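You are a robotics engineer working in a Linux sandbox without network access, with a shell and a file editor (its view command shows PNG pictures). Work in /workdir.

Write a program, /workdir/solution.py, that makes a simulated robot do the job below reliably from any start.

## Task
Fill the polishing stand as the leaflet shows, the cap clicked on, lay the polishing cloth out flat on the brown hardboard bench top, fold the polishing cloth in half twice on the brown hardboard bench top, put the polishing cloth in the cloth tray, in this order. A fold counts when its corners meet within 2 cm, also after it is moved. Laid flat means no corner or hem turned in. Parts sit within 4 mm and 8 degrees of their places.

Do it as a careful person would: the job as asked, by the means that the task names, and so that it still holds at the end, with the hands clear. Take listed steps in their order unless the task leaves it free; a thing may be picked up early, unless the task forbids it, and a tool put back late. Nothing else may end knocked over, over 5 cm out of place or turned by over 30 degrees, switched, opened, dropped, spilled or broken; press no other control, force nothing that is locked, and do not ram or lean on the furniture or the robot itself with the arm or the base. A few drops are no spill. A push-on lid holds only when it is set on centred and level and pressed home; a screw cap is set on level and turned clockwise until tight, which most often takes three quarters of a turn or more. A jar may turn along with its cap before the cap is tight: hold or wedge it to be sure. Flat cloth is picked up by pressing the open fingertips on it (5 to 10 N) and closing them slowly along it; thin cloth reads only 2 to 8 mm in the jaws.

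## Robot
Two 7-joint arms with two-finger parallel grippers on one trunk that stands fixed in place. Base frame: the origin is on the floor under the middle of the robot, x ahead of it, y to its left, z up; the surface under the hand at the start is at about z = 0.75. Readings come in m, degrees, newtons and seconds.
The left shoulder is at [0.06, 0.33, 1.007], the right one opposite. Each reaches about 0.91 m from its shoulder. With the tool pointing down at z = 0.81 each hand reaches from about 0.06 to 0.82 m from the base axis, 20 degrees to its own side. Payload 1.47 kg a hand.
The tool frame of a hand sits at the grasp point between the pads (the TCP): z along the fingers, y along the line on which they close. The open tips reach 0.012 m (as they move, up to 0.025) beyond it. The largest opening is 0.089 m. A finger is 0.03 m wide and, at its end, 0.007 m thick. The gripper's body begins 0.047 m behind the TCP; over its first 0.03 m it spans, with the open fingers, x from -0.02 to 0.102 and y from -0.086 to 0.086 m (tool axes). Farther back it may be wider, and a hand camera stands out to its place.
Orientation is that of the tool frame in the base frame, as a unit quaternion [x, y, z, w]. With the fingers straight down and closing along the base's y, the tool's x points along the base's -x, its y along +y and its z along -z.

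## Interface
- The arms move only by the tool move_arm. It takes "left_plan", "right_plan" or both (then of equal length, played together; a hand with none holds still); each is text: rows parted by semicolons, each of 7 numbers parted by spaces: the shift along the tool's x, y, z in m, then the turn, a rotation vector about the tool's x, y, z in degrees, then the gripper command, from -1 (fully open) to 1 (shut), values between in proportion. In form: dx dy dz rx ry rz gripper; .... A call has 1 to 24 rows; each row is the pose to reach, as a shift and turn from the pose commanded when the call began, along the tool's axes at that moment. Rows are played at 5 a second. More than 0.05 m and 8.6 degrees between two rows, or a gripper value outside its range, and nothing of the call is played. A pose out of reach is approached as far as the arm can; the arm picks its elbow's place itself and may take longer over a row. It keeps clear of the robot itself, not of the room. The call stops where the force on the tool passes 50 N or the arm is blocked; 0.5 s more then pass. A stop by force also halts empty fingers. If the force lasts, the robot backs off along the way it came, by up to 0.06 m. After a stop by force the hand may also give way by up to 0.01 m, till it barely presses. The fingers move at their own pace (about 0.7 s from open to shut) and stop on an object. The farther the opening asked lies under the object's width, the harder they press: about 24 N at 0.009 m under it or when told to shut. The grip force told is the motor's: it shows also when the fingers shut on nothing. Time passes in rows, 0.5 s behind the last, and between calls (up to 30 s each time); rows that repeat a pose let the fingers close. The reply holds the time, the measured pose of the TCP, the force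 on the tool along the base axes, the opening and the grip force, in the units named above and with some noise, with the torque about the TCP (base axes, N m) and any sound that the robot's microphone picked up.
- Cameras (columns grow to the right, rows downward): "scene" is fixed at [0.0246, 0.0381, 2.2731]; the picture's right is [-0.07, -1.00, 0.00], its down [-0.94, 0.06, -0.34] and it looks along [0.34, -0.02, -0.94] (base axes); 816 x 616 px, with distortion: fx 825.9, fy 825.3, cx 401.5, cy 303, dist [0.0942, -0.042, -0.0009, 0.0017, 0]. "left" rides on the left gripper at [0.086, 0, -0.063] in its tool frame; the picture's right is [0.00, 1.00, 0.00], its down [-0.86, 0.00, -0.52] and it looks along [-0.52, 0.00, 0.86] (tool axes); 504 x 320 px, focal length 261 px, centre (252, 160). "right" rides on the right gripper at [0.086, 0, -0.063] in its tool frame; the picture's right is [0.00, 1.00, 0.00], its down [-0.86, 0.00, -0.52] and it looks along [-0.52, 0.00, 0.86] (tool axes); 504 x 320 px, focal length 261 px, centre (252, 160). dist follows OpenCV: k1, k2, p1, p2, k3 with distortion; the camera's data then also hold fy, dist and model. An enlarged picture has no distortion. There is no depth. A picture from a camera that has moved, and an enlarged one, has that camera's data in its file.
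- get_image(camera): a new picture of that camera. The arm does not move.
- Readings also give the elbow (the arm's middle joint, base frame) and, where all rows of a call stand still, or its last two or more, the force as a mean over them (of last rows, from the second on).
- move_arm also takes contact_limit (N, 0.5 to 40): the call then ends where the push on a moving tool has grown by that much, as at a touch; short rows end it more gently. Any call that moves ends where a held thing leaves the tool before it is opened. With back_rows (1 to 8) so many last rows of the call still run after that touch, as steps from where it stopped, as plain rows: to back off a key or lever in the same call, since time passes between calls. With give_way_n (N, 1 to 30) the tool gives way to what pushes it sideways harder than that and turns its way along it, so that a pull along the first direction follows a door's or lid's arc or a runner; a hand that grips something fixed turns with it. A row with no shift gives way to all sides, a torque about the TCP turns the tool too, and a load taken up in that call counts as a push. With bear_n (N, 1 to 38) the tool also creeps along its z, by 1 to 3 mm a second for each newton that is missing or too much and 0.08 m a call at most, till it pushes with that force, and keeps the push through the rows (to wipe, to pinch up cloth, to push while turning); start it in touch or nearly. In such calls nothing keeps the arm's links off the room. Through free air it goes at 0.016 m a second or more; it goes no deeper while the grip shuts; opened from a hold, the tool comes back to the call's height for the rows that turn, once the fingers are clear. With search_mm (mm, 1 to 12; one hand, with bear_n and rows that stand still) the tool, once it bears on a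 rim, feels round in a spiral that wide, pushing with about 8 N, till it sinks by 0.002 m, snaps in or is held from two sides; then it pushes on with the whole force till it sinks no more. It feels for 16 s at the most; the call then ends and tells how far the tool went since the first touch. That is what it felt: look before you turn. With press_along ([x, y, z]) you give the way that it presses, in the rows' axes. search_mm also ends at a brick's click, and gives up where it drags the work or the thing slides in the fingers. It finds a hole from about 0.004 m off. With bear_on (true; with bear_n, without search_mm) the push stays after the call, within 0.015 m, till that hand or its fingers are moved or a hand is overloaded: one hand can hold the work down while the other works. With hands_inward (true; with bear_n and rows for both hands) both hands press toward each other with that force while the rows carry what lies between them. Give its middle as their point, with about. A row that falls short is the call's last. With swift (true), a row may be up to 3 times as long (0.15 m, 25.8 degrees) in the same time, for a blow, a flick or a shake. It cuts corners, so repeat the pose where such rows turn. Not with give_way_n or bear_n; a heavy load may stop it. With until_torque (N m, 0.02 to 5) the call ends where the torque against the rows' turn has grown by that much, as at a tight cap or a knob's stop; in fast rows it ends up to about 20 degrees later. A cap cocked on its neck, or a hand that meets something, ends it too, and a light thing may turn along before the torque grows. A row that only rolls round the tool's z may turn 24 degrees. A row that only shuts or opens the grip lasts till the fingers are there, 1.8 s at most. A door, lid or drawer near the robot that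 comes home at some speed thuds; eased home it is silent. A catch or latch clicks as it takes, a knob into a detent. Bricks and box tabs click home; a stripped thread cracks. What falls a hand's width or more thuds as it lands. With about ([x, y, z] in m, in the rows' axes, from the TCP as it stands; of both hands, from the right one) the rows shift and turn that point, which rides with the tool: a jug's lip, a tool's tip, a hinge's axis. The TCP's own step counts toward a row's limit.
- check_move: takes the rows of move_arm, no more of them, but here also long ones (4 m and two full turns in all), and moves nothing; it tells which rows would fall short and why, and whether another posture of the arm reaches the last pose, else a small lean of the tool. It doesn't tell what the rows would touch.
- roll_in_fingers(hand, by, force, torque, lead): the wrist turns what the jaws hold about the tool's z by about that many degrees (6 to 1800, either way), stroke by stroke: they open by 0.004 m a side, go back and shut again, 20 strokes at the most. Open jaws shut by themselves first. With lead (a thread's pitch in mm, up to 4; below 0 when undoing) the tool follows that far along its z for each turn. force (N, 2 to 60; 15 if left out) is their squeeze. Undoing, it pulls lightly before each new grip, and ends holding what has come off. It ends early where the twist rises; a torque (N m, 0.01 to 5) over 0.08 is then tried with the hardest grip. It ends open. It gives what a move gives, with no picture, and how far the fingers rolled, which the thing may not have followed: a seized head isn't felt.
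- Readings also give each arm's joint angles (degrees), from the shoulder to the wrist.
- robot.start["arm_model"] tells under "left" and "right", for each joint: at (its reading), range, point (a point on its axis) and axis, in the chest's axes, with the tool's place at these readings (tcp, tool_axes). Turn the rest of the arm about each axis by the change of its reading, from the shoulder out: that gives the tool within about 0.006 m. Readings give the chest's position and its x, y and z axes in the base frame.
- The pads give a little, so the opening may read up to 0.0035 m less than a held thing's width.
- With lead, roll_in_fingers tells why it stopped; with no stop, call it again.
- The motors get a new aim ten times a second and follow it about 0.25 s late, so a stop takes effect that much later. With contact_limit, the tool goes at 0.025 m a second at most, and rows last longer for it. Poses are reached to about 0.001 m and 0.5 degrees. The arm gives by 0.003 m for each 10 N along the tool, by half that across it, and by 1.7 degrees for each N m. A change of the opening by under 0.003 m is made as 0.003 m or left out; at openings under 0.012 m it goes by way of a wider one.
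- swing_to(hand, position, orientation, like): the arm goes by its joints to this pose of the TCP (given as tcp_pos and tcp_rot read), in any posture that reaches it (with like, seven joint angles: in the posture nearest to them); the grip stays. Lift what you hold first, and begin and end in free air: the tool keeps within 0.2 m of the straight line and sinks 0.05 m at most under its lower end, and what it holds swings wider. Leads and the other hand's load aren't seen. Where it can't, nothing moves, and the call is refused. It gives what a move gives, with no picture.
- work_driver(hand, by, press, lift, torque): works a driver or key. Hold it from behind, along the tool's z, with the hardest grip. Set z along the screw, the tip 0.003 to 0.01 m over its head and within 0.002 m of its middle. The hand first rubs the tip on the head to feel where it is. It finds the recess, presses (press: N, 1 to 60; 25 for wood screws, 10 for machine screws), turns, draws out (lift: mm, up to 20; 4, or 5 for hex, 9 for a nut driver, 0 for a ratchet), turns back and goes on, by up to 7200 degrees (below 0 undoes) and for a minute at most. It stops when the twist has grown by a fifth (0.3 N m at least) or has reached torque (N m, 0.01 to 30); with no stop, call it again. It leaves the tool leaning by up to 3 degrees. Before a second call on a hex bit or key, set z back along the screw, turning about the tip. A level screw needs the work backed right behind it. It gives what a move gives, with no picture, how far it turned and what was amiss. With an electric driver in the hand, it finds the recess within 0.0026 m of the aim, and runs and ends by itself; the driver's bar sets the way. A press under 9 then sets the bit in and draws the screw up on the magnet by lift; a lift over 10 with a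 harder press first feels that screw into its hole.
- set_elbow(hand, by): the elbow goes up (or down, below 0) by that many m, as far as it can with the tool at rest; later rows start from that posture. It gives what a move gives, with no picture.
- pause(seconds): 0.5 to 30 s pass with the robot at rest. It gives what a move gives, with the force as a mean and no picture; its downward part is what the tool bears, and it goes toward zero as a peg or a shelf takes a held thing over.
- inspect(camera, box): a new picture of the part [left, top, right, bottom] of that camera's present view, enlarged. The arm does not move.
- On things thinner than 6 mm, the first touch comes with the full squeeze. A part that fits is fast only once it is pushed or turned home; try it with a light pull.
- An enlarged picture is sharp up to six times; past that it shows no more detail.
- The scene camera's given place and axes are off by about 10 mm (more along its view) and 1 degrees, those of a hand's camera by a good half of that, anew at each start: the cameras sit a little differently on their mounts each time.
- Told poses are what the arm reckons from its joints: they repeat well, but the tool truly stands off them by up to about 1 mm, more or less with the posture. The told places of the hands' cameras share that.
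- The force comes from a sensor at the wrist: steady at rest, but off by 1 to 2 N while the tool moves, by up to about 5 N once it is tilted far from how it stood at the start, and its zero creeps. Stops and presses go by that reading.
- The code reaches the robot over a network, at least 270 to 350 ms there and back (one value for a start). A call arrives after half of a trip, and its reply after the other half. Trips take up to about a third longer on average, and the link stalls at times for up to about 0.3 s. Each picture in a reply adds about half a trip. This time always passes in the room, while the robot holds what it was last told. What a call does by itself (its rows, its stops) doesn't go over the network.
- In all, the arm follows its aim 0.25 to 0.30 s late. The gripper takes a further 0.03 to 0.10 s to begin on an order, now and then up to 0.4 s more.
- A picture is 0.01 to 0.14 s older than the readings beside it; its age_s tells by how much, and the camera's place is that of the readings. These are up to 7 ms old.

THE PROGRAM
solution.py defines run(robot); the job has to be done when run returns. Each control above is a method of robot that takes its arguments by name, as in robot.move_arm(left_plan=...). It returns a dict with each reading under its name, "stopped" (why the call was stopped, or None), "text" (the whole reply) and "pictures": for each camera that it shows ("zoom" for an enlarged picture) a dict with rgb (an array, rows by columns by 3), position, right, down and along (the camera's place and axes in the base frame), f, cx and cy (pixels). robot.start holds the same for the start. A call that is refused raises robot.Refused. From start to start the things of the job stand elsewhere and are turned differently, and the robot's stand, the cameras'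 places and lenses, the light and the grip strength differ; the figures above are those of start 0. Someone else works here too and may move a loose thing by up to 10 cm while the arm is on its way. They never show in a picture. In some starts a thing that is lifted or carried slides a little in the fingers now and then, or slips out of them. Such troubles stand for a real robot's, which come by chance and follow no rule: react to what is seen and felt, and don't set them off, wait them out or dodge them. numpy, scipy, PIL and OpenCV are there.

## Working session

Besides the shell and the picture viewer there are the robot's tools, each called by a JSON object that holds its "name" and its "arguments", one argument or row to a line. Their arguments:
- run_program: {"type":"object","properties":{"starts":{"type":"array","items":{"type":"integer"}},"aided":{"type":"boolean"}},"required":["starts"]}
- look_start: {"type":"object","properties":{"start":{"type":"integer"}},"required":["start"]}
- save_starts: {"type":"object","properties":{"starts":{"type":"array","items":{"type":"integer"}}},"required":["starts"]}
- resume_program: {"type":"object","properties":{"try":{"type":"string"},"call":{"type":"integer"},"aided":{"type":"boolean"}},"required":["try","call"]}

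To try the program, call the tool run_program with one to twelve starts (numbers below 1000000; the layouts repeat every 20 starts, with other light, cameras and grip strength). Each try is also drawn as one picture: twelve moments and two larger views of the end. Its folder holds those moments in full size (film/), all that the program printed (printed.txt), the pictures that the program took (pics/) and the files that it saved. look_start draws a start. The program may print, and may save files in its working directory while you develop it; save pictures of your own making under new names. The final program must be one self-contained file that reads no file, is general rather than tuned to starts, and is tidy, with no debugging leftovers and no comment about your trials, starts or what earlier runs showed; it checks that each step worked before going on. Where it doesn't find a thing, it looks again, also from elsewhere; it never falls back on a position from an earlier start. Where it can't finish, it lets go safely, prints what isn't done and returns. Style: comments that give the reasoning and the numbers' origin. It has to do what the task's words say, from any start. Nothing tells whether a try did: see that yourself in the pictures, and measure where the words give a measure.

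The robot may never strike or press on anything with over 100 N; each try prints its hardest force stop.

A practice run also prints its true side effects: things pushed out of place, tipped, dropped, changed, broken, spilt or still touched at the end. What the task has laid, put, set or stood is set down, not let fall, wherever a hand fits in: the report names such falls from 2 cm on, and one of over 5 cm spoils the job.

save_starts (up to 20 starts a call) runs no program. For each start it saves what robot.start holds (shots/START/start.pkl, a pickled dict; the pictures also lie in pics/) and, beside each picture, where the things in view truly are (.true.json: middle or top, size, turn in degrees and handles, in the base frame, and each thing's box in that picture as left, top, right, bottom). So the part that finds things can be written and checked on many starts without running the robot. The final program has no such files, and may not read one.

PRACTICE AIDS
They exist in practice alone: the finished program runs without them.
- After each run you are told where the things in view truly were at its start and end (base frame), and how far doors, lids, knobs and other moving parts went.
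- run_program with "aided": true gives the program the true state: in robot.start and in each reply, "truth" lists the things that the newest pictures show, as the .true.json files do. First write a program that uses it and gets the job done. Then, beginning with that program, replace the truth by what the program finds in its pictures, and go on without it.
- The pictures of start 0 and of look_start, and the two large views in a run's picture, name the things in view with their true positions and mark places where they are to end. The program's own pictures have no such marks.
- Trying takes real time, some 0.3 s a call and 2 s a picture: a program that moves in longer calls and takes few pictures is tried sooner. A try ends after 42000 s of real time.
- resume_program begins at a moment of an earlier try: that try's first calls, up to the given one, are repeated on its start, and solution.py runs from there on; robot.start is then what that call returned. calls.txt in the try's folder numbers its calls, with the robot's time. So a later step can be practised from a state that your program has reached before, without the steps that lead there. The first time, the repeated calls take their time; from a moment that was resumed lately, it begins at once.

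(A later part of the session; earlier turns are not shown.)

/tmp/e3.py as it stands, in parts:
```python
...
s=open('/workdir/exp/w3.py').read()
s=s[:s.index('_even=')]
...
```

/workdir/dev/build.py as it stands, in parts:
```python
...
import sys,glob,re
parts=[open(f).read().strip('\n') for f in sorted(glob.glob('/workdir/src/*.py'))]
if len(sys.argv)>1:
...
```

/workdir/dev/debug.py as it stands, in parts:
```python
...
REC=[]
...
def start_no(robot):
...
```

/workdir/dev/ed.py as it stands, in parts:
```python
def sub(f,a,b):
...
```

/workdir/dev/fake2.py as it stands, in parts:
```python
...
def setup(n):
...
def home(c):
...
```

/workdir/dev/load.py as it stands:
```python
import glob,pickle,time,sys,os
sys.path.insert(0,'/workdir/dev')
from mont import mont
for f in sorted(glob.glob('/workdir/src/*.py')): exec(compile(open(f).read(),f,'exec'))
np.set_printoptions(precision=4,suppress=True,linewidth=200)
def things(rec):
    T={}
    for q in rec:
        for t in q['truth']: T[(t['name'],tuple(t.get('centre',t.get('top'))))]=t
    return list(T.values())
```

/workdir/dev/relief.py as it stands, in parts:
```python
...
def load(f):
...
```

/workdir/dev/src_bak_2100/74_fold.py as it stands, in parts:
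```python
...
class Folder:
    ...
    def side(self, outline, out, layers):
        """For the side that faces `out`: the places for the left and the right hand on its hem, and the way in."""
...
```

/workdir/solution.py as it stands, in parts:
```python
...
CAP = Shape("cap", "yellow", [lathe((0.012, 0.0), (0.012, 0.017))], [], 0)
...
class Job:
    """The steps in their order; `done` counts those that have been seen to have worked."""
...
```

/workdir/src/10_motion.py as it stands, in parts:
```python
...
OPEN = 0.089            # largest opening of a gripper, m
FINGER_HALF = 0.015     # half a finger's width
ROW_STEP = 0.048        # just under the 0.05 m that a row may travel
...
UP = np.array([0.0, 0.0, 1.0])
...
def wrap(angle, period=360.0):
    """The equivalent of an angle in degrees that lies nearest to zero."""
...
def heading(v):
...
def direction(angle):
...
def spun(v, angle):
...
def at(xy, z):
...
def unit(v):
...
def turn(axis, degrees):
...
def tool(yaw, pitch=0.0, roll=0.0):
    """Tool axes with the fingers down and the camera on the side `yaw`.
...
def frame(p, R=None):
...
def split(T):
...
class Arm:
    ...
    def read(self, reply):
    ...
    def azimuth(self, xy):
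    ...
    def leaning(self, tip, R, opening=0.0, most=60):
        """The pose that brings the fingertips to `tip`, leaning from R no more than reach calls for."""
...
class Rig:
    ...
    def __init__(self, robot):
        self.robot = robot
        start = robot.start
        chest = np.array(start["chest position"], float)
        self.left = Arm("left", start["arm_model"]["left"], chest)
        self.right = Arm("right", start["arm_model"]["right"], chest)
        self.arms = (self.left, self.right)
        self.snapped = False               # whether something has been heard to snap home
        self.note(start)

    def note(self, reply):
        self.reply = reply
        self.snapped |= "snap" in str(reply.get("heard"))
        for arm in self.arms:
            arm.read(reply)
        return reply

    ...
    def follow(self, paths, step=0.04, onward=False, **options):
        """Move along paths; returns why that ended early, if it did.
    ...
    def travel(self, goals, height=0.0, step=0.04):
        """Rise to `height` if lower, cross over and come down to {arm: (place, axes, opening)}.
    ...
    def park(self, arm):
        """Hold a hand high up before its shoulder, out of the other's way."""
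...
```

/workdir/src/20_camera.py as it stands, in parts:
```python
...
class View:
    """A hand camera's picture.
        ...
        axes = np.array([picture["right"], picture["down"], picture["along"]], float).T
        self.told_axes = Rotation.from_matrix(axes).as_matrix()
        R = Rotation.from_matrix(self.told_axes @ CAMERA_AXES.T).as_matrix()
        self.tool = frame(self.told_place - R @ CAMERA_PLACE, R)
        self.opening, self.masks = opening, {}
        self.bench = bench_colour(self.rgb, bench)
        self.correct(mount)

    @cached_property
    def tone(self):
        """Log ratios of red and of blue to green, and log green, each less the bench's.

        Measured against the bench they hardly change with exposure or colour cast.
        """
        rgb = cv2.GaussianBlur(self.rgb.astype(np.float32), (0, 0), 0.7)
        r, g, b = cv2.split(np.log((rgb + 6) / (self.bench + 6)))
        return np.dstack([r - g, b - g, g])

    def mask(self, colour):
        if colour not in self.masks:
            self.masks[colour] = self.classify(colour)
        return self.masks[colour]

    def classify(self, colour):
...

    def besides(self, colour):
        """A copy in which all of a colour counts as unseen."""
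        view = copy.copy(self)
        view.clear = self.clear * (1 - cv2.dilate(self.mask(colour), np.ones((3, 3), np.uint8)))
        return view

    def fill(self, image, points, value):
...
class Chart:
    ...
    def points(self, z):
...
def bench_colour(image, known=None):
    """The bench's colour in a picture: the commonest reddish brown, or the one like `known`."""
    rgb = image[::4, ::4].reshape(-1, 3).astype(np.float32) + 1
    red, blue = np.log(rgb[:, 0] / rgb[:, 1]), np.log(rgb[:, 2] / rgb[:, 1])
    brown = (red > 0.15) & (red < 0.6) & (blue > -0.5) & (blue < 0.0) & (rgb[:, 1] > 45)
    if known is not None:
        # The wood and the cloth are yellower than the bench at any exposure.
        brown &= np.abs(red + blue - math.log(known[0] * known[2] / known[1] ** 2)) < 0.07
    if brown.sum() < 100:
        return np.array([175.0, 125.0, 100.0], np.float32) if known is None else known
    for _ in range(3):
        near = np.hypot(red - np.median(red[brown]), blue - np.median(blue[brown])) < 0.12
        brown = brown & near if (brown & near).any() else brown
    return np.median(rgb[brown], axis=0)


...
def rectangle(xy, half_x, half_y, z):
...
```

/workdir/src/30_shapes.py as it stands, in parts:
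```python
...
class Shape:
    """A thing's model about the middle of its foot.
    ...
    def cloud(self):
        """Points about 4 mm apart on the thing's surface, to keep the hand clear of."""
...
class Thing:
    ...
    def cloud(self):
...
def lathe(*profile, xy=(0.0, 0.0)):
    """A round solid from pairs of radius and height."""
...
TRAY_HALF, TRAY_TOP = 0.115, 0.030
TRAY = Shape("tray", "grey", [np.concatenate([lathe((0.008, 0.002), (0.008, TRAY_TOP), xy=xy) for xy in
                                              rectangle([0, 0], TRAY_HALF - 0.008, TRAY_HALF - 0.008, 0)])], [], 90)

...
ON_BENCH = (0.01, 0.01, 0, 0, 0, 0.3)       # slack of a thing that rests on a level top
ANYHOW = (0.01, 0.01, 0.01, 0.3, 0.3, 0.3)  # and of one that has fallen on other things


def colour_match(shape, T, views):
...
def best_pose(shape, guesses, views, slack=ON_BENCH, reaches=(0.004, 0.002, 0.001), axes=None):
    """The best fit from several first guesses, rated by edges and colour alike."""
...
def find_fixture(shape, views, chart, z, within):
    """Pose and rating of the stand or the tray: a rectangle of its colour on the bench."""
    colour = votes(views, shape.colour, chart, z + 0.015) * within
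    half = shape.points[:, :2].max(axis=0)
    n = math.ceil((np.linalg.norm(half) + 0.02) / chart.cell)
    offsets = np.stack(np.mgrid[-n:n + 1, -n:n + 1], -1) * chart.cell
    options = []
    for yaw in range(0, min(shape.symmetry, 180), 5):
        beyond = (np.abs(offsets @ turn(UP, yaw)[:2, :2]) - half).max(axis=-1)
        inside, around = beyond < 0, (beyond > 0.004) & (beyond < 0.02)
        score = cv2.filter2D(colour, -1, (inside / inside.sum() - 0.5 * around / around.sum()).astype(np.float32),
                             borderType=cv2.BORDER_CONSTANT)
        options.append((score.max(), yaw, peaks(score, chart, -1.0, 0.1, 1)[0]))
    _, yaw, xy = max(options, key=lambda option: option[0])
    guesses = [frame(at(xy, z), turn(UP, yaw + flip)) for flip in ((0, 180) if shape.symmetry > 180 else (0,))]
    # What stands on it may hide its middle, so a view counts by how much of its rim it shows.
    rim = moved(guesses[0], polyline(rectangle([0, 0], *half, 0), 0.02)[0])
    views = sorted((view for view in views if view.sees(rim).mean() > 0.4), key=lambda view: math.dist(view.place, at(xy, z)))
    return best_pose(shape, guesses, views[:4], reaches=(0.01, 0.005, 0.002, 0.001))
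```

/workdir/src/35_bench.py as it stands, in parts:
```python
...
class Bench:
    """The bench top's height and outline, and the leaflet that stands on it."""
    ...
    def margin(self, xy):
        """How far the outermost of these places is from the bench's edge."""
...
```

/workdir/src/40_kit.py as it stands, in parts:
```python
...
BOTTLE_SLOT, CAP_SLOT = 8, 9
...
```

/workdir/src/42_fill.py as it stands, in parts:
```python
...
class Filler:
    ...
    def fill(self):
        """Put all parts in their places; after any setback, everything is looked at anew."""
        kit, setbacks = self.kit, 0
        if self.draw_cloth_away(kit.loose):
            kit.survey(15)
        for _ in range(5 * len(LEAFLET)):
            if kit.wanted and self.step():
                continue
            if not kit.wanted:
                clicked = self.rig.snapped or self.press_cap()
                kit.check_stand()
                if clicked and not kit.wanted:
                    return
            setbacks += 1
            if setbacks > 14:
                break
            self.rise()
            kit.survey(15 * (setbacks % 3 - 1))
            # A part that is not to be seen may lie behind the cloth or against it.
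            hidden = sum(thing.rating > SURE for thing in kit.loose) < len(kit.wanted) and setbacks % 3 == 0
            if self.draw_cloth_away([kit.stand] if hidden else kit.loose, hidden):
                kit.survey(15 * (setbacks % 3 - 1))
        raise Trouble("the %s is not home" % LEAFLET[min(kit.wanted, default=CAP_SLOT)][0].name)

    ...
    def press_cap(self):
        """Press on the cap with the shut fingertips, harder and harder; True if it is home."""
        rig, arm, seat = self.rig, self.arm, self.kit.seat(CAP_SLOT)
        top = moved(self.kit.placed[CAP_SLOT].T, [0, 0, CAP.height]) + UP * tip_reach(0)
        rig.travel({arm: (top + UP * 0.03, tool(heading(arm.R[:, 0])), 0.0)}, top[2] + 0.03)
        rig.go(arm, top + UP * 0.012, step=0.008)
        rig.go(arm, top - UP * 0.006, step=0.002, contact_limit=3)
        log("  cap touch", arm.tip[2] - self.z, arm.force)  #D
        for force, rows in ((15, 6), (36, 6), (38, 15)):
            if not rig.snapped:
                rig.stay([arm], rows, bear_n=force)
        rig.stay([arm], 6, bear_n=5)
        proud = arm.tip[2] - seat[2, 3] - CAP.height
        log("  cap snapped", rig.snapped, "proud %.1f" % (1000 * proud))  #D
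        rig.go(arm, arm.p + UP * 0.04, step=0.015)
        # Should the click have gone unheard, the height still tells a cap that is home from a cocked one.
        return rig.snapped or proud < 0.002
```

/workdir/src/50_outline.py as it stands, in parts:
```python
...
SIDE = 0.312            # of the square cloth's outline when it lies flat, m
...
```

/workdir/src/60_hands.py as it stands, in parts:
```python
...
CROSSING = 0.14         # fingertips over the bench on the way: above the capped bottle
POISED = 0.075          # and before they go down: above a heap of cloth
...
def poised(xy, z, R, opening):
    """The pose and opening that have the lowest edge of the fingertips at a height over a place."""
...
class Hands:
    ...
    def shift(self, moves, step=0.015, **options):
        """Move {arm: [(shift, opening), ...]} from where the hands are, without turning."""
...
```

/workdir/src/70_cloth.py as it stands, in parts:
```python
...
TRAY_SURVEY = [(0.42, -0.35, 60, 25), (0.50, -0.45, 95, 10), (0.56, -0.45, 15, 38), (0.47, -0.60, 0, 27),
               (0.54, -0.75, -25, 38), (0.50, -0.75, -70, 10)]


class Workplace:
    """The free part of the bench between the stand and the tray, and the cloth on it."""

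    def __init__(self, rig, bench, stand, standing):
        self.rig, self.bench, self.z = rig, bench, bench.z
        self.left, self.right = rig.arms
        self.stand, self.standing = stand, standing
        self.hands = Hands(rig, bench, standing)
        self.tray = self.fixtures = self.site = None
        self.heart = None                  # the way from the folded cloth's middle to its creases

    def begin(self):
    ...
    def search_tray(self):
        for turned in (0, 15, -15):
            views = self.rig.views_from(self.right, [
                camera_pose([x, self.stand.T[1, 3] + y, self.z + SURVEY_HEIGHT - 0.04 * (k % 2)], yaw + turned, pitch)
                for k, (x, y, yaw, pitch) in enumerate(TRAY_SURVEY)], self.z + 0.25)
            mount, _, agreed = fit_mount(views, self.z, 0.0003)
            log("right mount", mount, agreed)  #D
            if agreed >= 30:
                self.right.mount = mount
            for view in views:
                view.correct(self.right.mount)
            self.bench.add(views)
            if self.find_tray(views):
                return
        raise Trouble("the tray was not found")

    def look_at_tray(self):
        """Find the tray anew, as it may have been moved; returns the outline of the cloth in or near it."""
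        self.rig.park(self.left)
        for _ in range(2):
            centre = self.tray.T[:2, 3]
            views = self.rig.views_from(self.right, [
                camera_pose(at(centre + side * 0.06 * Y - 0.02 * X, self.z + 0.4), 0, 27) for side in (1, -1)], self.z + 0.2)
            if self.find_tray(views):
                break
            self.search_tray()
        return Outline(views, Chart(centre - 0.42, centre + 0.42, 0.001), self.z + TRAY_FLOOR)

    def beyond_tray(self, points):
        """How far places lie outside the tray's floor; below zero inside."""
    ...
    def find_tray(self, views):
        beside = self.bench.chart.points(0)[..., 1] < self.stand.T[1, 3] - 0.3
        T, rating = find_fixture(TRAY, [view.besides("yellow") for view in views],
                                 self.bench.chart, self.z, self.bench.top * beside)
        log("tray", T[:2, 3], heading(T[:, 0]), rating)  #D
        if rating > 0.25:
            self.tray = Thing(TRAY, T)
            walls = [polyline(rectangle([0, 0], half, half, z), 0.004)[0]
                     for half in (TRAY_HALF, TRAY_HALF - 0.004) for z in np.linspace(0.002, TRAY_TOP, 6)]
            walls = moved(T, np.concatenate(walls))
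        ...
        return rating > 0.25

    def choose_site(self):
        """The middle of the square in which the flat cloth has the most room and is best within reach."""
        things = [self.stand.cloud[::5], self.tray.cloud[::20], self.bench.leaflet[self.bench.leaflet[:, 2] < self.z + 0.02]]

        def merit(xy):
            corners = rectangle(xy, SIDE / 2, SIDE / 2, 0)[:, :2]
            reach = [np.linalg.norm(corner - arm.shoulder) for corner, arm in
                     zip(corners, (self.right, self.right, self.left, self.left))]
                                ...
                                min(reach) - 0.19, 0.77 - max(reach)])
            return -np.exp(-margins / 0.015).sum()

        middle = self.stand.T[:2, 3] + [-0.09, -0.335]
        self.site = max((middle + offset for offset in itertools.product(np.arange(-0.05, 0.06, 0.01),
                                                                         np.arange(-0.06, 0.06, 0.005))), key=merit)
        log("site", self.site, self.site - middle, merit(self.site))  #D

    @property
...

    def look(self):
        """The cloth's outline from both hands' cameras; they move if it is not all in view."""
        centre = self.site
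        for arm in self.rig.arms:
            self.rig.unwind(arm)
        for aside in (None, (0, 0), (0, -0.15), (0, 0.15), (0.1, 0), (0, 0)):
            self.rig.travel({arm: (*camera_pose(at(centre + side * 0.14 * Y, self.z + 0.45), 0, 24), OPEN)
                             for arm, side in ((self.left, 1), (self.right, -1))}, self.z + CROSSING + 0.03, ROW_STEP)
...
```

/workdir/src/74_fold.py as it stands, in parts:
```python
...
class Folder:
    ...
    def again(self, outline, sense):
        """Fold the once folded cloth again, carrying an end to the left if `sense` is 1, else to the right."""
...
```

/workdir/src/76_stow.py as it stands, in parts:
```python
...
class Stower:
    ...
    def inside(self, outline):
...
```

View /workdir/v/traym.png

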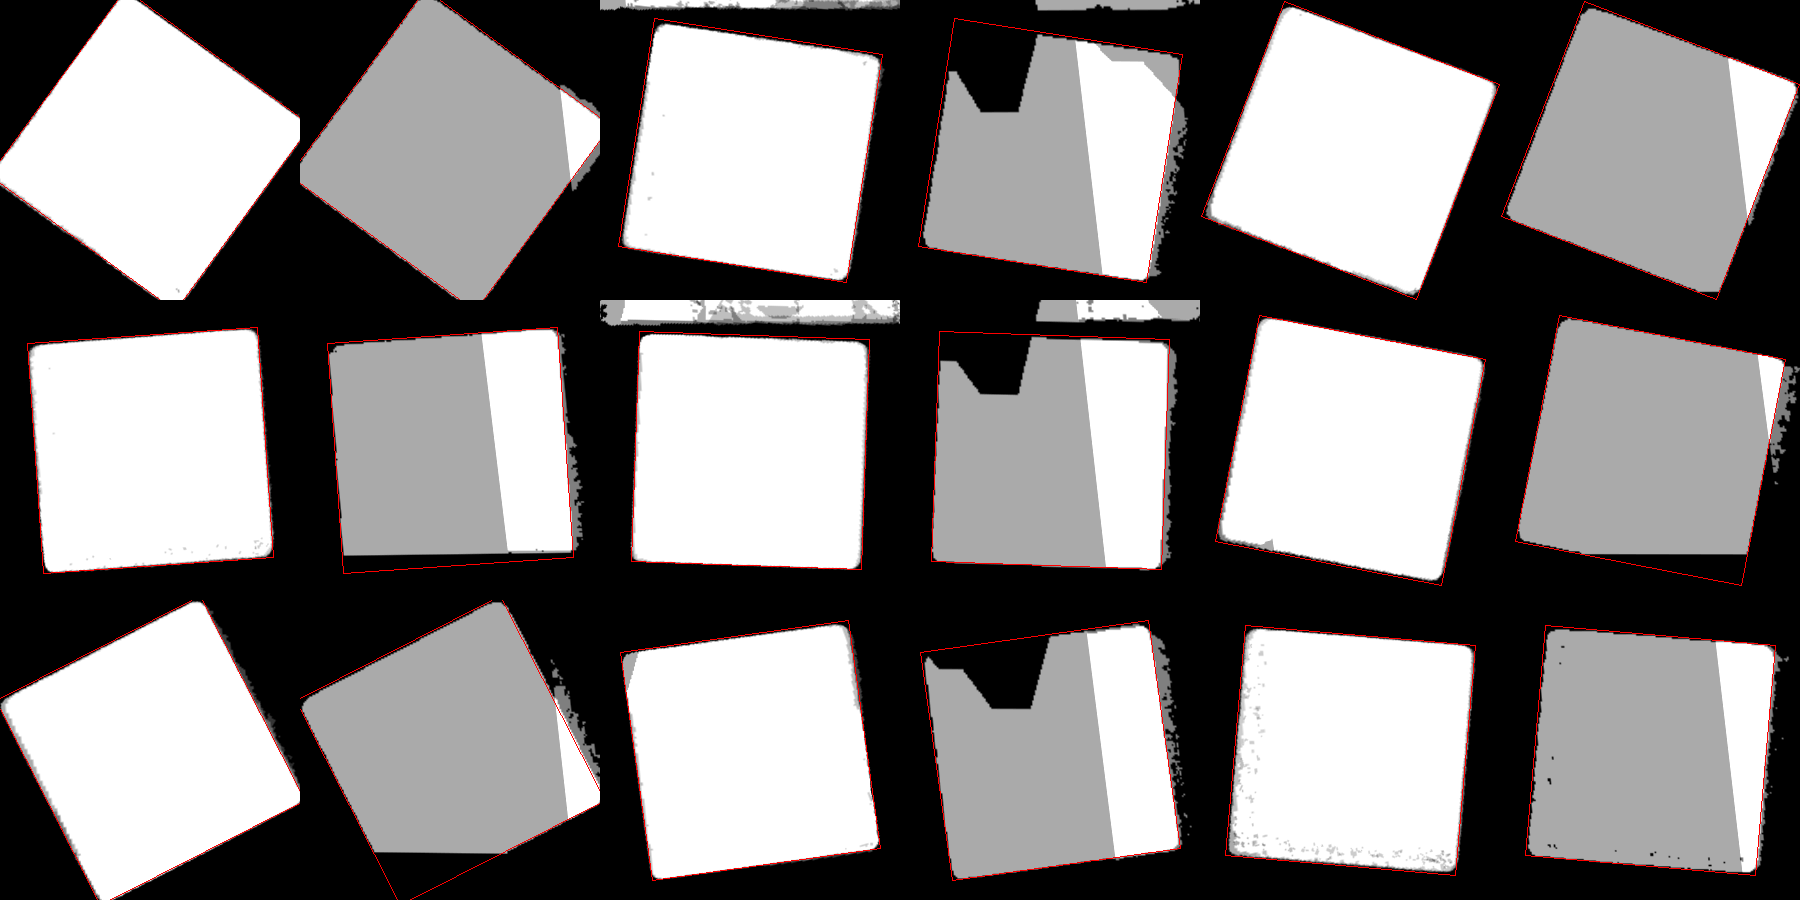

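```bash
cd /workdir; cat > dev/tray2.py <<'E'
exec(open('/workdir/dev/load.py').read())
log=lambda *a:None
data=pickle.load(open('/workdir/dev/trays.pkl','rb'))
def only(v):
    v=v.besides('yellow'); v.rgb=np.dstack([255*v.mask('grey')]*3); return v
def shape(bot,top): return Shape('tray','grey',[np.concatenate([lathe((0.008+bot-top,0.002),(0.008,TRAY_TOP),xy=xy) for xy in rectangle([0,0],top-0.008,top-0.008,0)])],[],90)
for D in data: D['V']=[[only(View(*a)) for a in vs] for _,vs,_ in D['sets']]
rng=np.random.default_rng(0)
for bot,top in((0.108,0.1135),(0.108,0.115),(0.112,0.114)):
    S=shape(bot,top); A={'survey':[],'look':[],'off10':[],'off25':[],'off60':[]}
    for D in data:
        b=D['b']; ch=Bench().chart; P=ch.points(0); within=((np.abs(P[...,0]-b[0])<0.38)&(np.abs(P[...,1]-b[1])<0.64)&(P[...,1]<D['stand'][1]-0.3)).astype(np.uint8)
        for (kind,_,t),V in zip(D['sets'],D['V']):
            T0=frame(at(t['centre'][:2],D['z']),turn(UP,t['yaw']))
            def note(k,T,r): A[k].append((r,1000*np.linalg.norm(T[:2,3]-t['centre'][:2]),abs(wrap(heading(T[:,0])-t['yaw'],90)),D['n']))
            if kind=='survey': note(kind,*find_fixture(S,V,ch,D['z'],within))
            else:
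                for k,off in(('look',0.001),('off10',0.01),('off25',0.025),('off60',0.06)):
                    note(k,*best_pose(S,[frame(at(off*direction(rng.uniform(0,360)),0))@T0],V,reaches=(0.01,0.005,0.002,0.001)))
    print(bot,top)
    for k,a in A.items():
        a=np.array(a); print('  ',k,len(a),'rating',np.percentile(a[:,0],[0,5,50,95,100]).round(2),'err',np.percentile(a[:,1],[50,90,100]).round(1),'yaw %.1f'%a[:,2].max(),'max rating of wrong %.2f'%a[a[:,1]>5,0].max(initial=0))
E
time python3 dev/tray2.py
```

```text
0.108 0.1135
   survey 36 rating [0.84 0.84 0.89 0.92 0.93] err [1.3 2.1 2.3] yaw 0.5 max rating of wrong 0.00
   look 107 rating [0.72 0.77 0.83 0.89 0.96] err [1.5 2.8 4. ] yaw 0.5 max rating of wrong 0.00
   off10 107 rating [0.51 0.61 0.82 0.89 0.96] err [ 1.6  8.4 14.3] yaw 0.7 max rating of wrong 0.67
   off25 107 rating [0.03 0.09 0.44 0.58 0.66] err [19.2 26.2 32.8] yaw 6.8 max rating of wrong 0.66
   off60 107 rating [0.   0.03 0.09 0.45 0.57] err [59.4 63.7 71.2] yaw 8.6 max rating of wrong 0.57
0.108 0.115
   survey 36 rating [0.58 0.66 0.73 0.84 0.91] err [1.2 1.9 2.3] yaw 0.6 max rating of wrong 0.00
   look 107 rating [0.6  0.65 0.73 0.83 0.91] err [1.5 2.7 3.3] yaw 0.8 max rating of wrong 0.00
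   off10 107 rating [0.43 0.57 0.73 0.83 0.91] err [ 1.5  5.1 13.9] yaw 0.9 max rating of wrong 0.62
   off25 107 rating [0.05 0.11 0.42 0.61 0.64] err [19.8 26.3 33.4] yaw 4.5 max rating of wrong 0.64
   off60 107 rating [0.01 0.03 0.07 0.41 0.6 ] err [59.7 64.2 70.7] yaw 9.5 max rating of wrong 0.60
0.112 0.114
   survey 36 rating [0.74 0.78 0.86 0.93 0.93] err [1.2 1.7 2.2] yaw 0.5 max rating of wrong 0.00
   look 107 rating [0.65 0.67 0.76 0.84 0.93] err [1.5 3.1 4.6] yaw 0.6 max rating of wrong 0.00
   off10 107 rating [0.44 0.65 0.74 0.84 0.93] err [ 1.6  4.  15.5] yaw 0.7 max rating of wrong 0.65
   off25 107 rating [0.04 0.11 0.38 0.6  0.64] err [19.9 26.1 36.9] yaw 6.7 max rating of wrong 0.64
   off60 107 rating [0.   0.03 0.08 0.4  0.49] err [58.6 64.3 71.5] yaw 9.1 max rating of wrong 0.49
real	1m29.674s
user	1m28.847s
sys	0m2.229s
```

```bash
cd /workdir; cat dev/ed.py; cat > /tmp/e.py <<'E'
exec(open('/workdir/dev/ed.py').read())
def rep(f,a,b):
    p='/workdir/src/'+f; s=open(p).read(); assert s.count(a)==1,(f,a,s.count(a)); open(p,'w').write(s.replace(a,b))
# cap
rep('10_motion.py','self.snapped = False               # whether something has been heard to snap home','self.snaps = 0                     # how often something has been heard to snap home')
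rep('10_motion.py','self.snapped |= "snap"','self.snaps += "snap"')
rep('42_fill.py','clicked = self.rig.snapped or self.press_cap()','clicked = self.press_cap()')
rep('42_fill.py','''        """Press on the cap with the shut fingertips, harder and harder; True if it is home."""
        rig, arm, seat = self.rig, self.arm, self.kit.seat(CAP_SLOT)
''','''        """Press on the cap with the shut fingertips, harder and harder; True if it is home.

        A click while it was still in the fingers is no proof: they may have drawn it up again.
        """
        rig, arm, seat, snaps = self.rig, self.arm, self.kit.seat(CAP_SLOT), self.rig.snaps
''')
rep('42_fill.py','            if not rig.snapped:\n','            if rig.snaps == snaps:\n')
rep('42_fill.py','log("  cap snapped", rig.snapped,','log("  cap snapped", snaps, rig.snaps,')
rep('42_fill.py','''        # Should the click have gone unheard, the height still tells a cap that is home from a cocked one.
        return rig.snapped or proud < 0.002''','''        # A cap that was home already is silent. Its height, good to 0.003 m, tells it from a cocked one.
        return rig.snaps > snaps or proud < (0.004 if snaps else 0.002)''')
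# tray
rep('20_camera.py','''    def besides(self, colour):
        """A copy in which all of a colour counts as unseen."""
        view = copy.copy(self)
        view.clear = self.clear * (1 - cv2.dilate(self.mask(colour), np.ones((3, 3), np.uint8)))
        return view
''','''    @cached_property
    def greys(self):
        """A copy that shows just where the tray's grey is, so that shadows make no edges; the cloth counts as unseen."""
        view = copy.copy(self)
        view.clear = self.clear * (1 - cv2.dilate(self.mask("yellow"), np.ones((3, 3), np.uint8)))
        view.rgb = np.dstack([255 * self.mask("grey")] * 3)
        return view
''')
rep('30_shapes.py','''TRAY = Shape("tray", "grey", [np.concatenate([lathe((0.008, 0.002), (0.008, TRAY_TOP), xy=xy) for xy in
                                              rectangle([0, 0], TRAY_HALF - 0.008, TRAY_HALF - 0.008, 0)])], [], 90)''',
'''# Its walls flare, and its corners and rim are rounded off.
TRAY = Shape("tray", "grey", [np.concatenate([lathe((0.001, 0.002), (0.0065, TRAY_TOP), xy=xy) for xy in
                                              rectangle([0, 0], TRAY_HALF - 0.008, TRAY_HALF - 0.008, 0)])], [], 90)''')
rep('70_cloth.py','''               (0.54, -0.75, -25, 38), (0.50, -0.75, -70, 10)]
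''','''               (0.54, -0.75, -25, 38), (0.50, -0.75, -70, 10)]
TRAY_ASIDE = 0.025      # so far the tray may be pushed to make room: half of what the task lets a thing be out of place
''')
rep('70_cloth.py','''        self.tray = self.fixtures = self.site = None
''','''        self.tray = self.fixtures = self.site = None
        self.berth = None                  # the pose in which the tray is kept
''')
rep('70_cloth.py','''        for _ in range(2):
            centre = self.tray.T[:2, 3]
''','''        for _ in range(3):
            centre = self.tray.T[:2, 3]
''')
rep('70_cloth.py','''            if self.find_tray(views):
                break
            self.search_tray()
        return Outline''','''            if not self.find_tray(views):
                self.search_tray()
            elif math.dist(centre, self.tray.T[:2, 3]) < 0.04:
                break
        return Outline''')
rep('70_cloth.py','''[view.besides("yellow") for view in views],
                                 self.bench.chart''','''[view.greys for view in views], self.bench.chart''')
rep('70_cloth.py','''    def choose_site(self):
        """The middle of the square in which the flat cloth has the most room and is best within reach."""
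        things = [self.stand.cloud[::5], self.tray.cloud[::20], self.bench.leaflet[self.bench.leaflet[:, 2] < self.z + 0.02]]

        def merit(xy):
            corners = rectangle(xy, SIDE / 2, SIDE / 2, 0)[:, :2]
''','''    def tend_tray(self, outline):
        """Keep track of the tray and keep it at its berth, for it is light; True if the hands have moved for that."""
        T, rating = best_pose(TRAY, [self.tray.T], [view.greys for view in outline.views], reaches=FAR_REACHES)
        # With one of its four sides astray a fit rates under 0.7.
        stirred = rating < 0.7 or math.dist(T[:3, 3], self.tray.T[:3, 3]) > 0.007
        log("  tray stirred %.2f" % rating, 1000 * (T[:2, 3] - self.tray.T[:2, 3])) if stirred else None  #D
        if stirred:
            self.look_at_tray()
        for _ in range(3):
            off = self.berth[:2, 3] - self.tray.T[:2, 3]
            out = max(sides_of(self.berth), key=lambda side: side @ off)
            if out @ off < 0.01 or self.beyond_tray(outline.points).min() < -0.03:
                break
            self.push_tray(out, out @ off)
            self.look_at_tray()
            stirred = True
        return stirred

    def push_tray(self, out, far):
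        """Push the tray along from inside. Both open fingers bear on a wall, which keeps it from turning."""
        rig, arm, centre = self.rig, self.right, self.tray.T[:2, 3]
        ends = [centre + 0.06 * out, centre + (TRAY_HALF - 0.003 - FINGER_HALF + far) * out]
        yaw = arm.azimuth(centre) + wrap(heading(out) - arm.azimuth(centre), 180)
        R = arm.leaning(at(max(ends, key=lambda xy: math.dist(xy, arm.shoulder)), self.z), tool(yaw), OPEN)[1]
        start, end = [poised(xy, self.z + TRAY_TOP / 2, R, OPEN) for xy in ends]
        rig.park(self.left)
        rig.travel({arm: poised(ends[0], self.z + POISED, R, OPEN)}, self.z + CROSSING, ROW_STEP)
        stop = rig.follow({arm: [start, end]}, 0.01, contact_limit=8)
        log("  push tray", out, "%.0f" % (1000 * far), stop, arm.force)  #D
        self.hands.shift({arm: [(at(-0.015 * out, 0.002), None), (at(-0.015 * out, POISED), None)]})

    def choose_site(self):
        """The middle of the square in which the flat cloth has the most room and is best within reach.

        The tray's berth is where it stands, or a little to the right if that gains much.
        """
        aside = min(sides_of(self.tray.T), key=lambda side: side[1])
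        posts, rim = self.stand.cloud[::5], self.tray.cloud[::10]
        foot = self.bench.leaflet[self.bench.leaflet[:, 2] < self.z + 0.02]

        def merit(xy, shift):
            corners, things = rectangle(xy, SIDE / 2, SIDE / 2, 0)[:, :2], [posts, rim + at(shift * aside, 0), foot]
''')
rep('70_cloth.py','''            return -np.exp(-margins / 0.015).sum()

        middle = self.stand.T[:2, 3] + [-0.09, -0.335]
        self.site = max((middle + offset for offset in itertools.product(np.arange(-0.05, 0.06, 0.01),
                                                                         np.arange(-0.06, 0.06, 0.005))), key=merit)
        log("site", self.site, self.site - middle, merit(self.site))  #D
''','''            return -np.exp(-margins / 0.015).sum() - 0.12 * (shift > 0)

        middle = self.stand.T[:2, 3] + [-0.09, -0.335]
        sites = [middle + offset for offset in itertools.product(np.arange(-0.05, 0.06, 0.01), np.arange(-0.06, 0.06, 0.005))]
        shifts = [0, TRAY_ASIDE] if self.bench.margin(rim[:, :2] + TRAY_ASIDE * aside) > 0 else [0]
        self.site, shift = max(itertools.product(sites, shifts), key=lambda choice: merit(*choice))
        self.berth = frame(at(shift * aside, 0)) @ self.tray.T
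        log("site", self.site, self.site - middle, shift, merit(self.site, shift))  #D
''')
rep('70_cloth.py','''    def look(self):
        """The cloth's outline from both''','''    def look(self):
        """The cloth's outline, with the tray seen to be at its berth."""
        outline = self.find_cloth()
        return self.find_cloth() if self.tend_tray(outline) else outline

    def find_cloth(self):
        """The cloth's outline from both''')
rep('70_cloth.py','''

class Workplace:''','''

def sides_of(T):
    """The four directions in which a square's sides face."""
    return [spun(T[:2, 0], 90 * k) for k in range(4)]


class Workplace:''')
rep('30_shapes.py','views[:4], reaches=(0.01, 0.005, 0.002, 0.001))','views[:4], reaches=FAR_REACHES)')
rep('30_shapes.py','''ANYHOW = (0.01, 0.01, 0.01, 0.3, 0.3, 0.3)  # and of one that has fallen on other things
''','''ANYHOW = (0.01, 0.01, 0.01, 0.3, 0.3, 0.3)  # and of one that has fallen on other things
FAR_REACHES = (0.01, 0.005, 0.002, 0.001)   # how far from a large thing's guessed edges the true ones are looked for
''')
E
python3 /tmp/e.py; grep -n "besides\|snapped\|0.01, 0.005, 0.002" src/*.py exp/lib3.py exp/w4.py dev/debug.py; grep -n "def correct" -B2 -A6 src/20_camera.py; grep -n "copy.copy" src/*.py; sed -n 20,45p src/70_cloth.py
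```

```text
def sub(f,a,b):
    f='/workdir/'+f; s=open(f).read(); assert a in s,(f,a[:60]); open(f,'w').write(s.replace(a,b,1))
def between(f,a,b,new):
    f='/workdir/'+f; s=open(f).read(); i=s.index(a); j=s.index(b,i) if b else len(s); open(f,'w').write(s[:i]+new+s[j:])
src/30_shapes.py:169:FAR_REACHES = (0.01, 0.005, 0.002, 0.001)   # how far from a large thing's guessed edges the true ones are looked for
src/42_fill.py:459:        log("  cap snapped", snaps, rig.snaps, "proud %.1f" % (1000 * proud))  #D
98-        return image
99-
100:    def correct(self, mount):
101-        self.place = self.told_place + self.told_axes @ mount[:3]
102-        self.axes = self.told_axes @ Rotation.from_rotvec(mount[3:6]).as_matrix()
103-
104-    def project(self, points):
105-        """Pixel indices of points; the told centre counts from the first pixel's corner."""
106-        local = (np.asarray(points, float) - self.place) @ self.axes
src/20_camera.py:79:        view = copy.copy(self)
src/20_camera.py:89:        view = copy.copy(self)
src/40_kit.py:223:            self.phantoms.append(copy.copy(thing))
        self.rig, self.bench, self.z = rig, bench, bench.z
        self.left, self.right = rig.arms
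        self.stand, self.standing = stand, standing
        self.hands = Hands(rig, bench, standing)
        self.tray = self.fixtures = self.site = None
        self.berth = None                  # the pose in which the tray is kept
        self.heart = None                  # the way from the folded cloth's middle to its creases

    def begin(self):
        """Calibrate the right camera, find the tray and choose where to work."""
        self.rig.park(self.left)
        self.search_tray()
        self.choose_site()

    def search_tray(self):
        for turned in (0, 15, -15):
            views = self.rig.views_from(self.right, [
                camera_pose([x, self.stand.T[1, 3] + y, self.z + SURVEY_HEIGHT - 0.04 * (k % 2)], yaw + turned, pitch)
                for k, (x, y, yaw, pitch) in enumerate(TRAY_SURVEY)], self.z + 0.25)
            mount, _, agreed = fit_mount(views, self.z, 0.0003)
            log("right mount", mount, agreed)  #D
            if agreed >= 30:
                self.right.mount = mount
            for view in views:
                view.correct(self.right.mount)
            self.bench.add(views)
```

```bash
cd /workdir; cat > /tmp/e.py <<'E'
exec(open('/workdir/dev/ed.py').read())
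sub('src/20_camera.py','    @cached_property\n    def greys','    def greys')
sub('src/70_cloth.py','view.greys for','view.greys() for'); sub('src/70_cloth.py','view.greys for','view.greys() for')
E
python3 /tmp/e.py; cat > dev/tray3.py <<'E'
exec(open('/workdir/dev/load.py').read())
log=lambda *a:None
rows=[]; look=[]
for d in sorted(glob.glob('/workdir/runs/10[345]_*'))[int(sys.argv[1])::2]:
    R=pickle.load(open(d+'/rec.pkl','rb')); n=int(d.split('start')[1])
    bt=[t for q in R for t in q['truth'] if 'bench top' in t['name']][0]; b=np.array(bt.get('centre',bt.get('top'))[:2])
    st=[t for q in R for t in q['truth'] if t['name']=='polishing stand'][-1]
    ch=Bench().chart; P=ch.points(0); within=((np.abs(P[...,0]-b[0])<0.38)&(np.abs(P[...,1]-b[1])<0.64)&(P[...,1]<st['centre'][1]-0.3)).astype(np.uint8)
    for k,i in enumerate(i for i,q in enumerate(R) if 'tag' in q):
        tray=R[i-1]['arm']=='right'
        if not tray and k%2: continue
        V=[View(q['pic'],q['mount'],q['w'],q['bench']).greys() for q in R[i-1:i+1]]
        t=[t for q in R[:i+1] for t in q['truth'] if t['name']=='cloth tray'][-1]
        T0=frame(at(t['centre'][:2],R[i]['z']),turn(UP,t['yaw']))
        T,r=find_fixture(TRAY,V,ch,R[i]['z'],within) if tray else best_pose(TRAY,[T0],V,reaches=FAR_REACHES)
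        (rows if tray else look).append((r,1000*np.linalg.norm(T[:2,3]-t['centre'][:2]),abs(wrap(heading(T[:,0])-t['yaw'],90)),n,i))
for a in (rows,look):
    a=np.array(a); print(len(a),'rating',np.percentile(a[:,0],[0,2,5,50,100]).round(2),'err',np.percentile(a[:,1],[50,90,100]).round(1),'yaw %.1f'%a[:,2].max(),'alarms',a[(a[:,0]<0.7)|(a[:,1]>6)][:12].round(2).tolist())
E
time (python3 dev/tray3.py 0 > /tmp/t0.txt 2>&1 & python3 dev/tray3.py 1 > /tmp/t1.txt 2>&1; wait); cat /tmp/t0.txt /tmp/t1.txt
cat > dev/fake8.py <<'E'
exec(open('/workdir/dev/fake2.py').read().split("if __name__")[0])
for n in range(14):
    print('L',n,end=' '); c=setup(n); off=c.berth[:2,3]-c.tray.T[:2,3]
    if np.linalg.norm(off)>0.01:
        home(c); c.push_tray(unit(off),0.025)
E
python3 dev/fake8.py
```

```text
62 rating [0.87 0.88 0.88 0.93 0.99] err [1.1 1.9 2.2] yaw 0.5 alarms []
474 rating [0.62 0.71 0.74 0.82 0.93] err [1.4 2.4 3.9] yaw 0.8 alarms [[0.62, 1.86, 0.07, 146.0, 166.0], [0.69, 0.66, 0.3, 155.0, 89.0], [0.68, 0.72, 0.25, 155.0, 141.0], [0.69, 0.67, 0.25, 155.0, 146.0], [0.7, 0.62, 0.31, 155.0, 222.0], [0.69, 0.58, 0.26, 155.0, 234.0]]
48 rating [0.86 0.86 0.87 0.95 0.98] err [1.3 1.7 1.8] yaw 0.5 alarms []
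471 rating [0.73 0.75 0.76 0.81 0.9 ] err [1.7 3.3 4.7] yaw 0.7 alarms []
L 0 tray [ 0.58  -0.373] -126.0 1.0
site [0.505 0.005] [ 0.01  -0.005] 0 -0.06899021417025747
L 1 tray [ 0.428 -0.293] -99.0 1.0
site [0.505 0.03 ] [0.01 0.02] 0 -0.1838958199440503
L 2 tray [ 0.493 -0.309] -114.00000000000001 1.0
site [0.455 0.055] [ 0.01  -0.005] 0 -0.08305741549531466
L 3 tray [ 0.542 -0.213] -96.00000000000001 1.0
site [0.465 0.115] [0.02  0.005] 0 -0.12840927559074047
L 4 tray [ 0.619 -0.285] -111.0 1.0
site [0.555 0.065] [0.01  0.005] 0 -0.1134229979120062
L 5 tray [ 0.486 -0.284] -73.0 1.0
site [0.505 0.03 ] [0.01 0.02] 0.025 -0.2960669990717675
  push tray [ 0.2924 -0.9563] 25 None [0. 0. 0.]
L 6 tray [ 0.621 -0.076] -86.0 1.0
site [0.535 0.21 ] [-0.01 -0.  ] 0.025 -0.47459141876962363
  push tray [ 0.0698 -0.9976] 25 None [0. 0. 0.]
L 7 tray [ 0.414 -0.181] -70.0 1.0
site [0.465 0.195] [ 0.02  -0.015] 0 -0.08486223007691447
L 8 tray [ 0.46  -0.071] -92.0 1.0
site [0.535 0.21 ] [-0.01 -0.  ] 0.025 -0.479672046668146
  push tray [-0.0349 -0.9994] 25 None [0. 0. 0.]
L 9 tray [ 0.474 -0.081] -88.0 1.0
site [0.505 0.195] [0.01  0.035] 0.025 -0.5300649646855573
  push tray [ 0.0349 -0.9994] 25 None [0. 0. 0.]
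L 10 tray [ 0.639 -0.374] -101.0 1.0
site [ 0.555 -0.01 ] [ 0.01 -0.02] 0 -0.059286299329510794
L 11 tray [ 0.563 -0.327] -82.0 1.0
site [0.555 0.015] [0.01  0.005] 0 -0.09544309610741904
L 12 tray [ 0.52  -0.229] -94.0 1.0
site [0.505 0.11 ] [ 0.01 -0.  ] 0 -0.07892171426287807
L 13 tray [ 0.465 -0.278] -63.0 1.0
site [0.455 0.075] [0.01  0.015] 0 -0.15157098689771148
real	0m53.576s
user	1m36.900s
sys	0m2.545s
```

```bash
cd /workdir; cat > exp/w5.py <<'E'
_find=Workplace.find_cloth
SHOVE={9:(X,0.10),6:(Y,0.03),4:(-Y,0.08),16:(X,0.10)}
class Tr: n=0; last=None
def find_cloth(s):
    Tr.n+=1; k=start_no(s.rig.robot)
    if Tr.n==4 and k in SHOVE:
        log('SHOVE'); s.push_tray(max(sides_of(s.tray.T),key=lambda a:a@SHOVE[k][0][:2]),SHOVE[k][1])
    o=_find(s)
    t=[t for q in REC[-2:] for t in q['truth'] if t['name']=='cloth tray']
    if t and (Tr.last is None or math.dist(t[0]['centre'],Tr.last)>0.0025):
        Tr.last=t[0]['centre']; log('  TRUE TRAY',t[0]['centre'],t[0]['yaw'],'berth',s.berth[:2,3],'believed',s.tray.T[:2,3])
    return o
Workplace.find_cloth=find_cloth
_fs=Job.fill_stand
def fill_stand(s):
    c=_fs(s); log('TRUE CAP',[t for q in REC for t in q['truth'] if t['name']=='polish cap'][-1]['centre']); return c
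Job.fill_stand=fill_stand
LIMIT=75
E
python3 dev/build.py exp/lib3.py exp/w4.py exp/w5.py; grep -n "^X, Y\|^X =\|^Y =\|^UP" src/10_motion.py; python3 -c "
import ast;ast.parse(open('solution.py').read())"; rm -f log.txt
```

```text
25:X, Y = np.eye(2)
26:UP = np.array([0.0, 0.0, 1.0])
```

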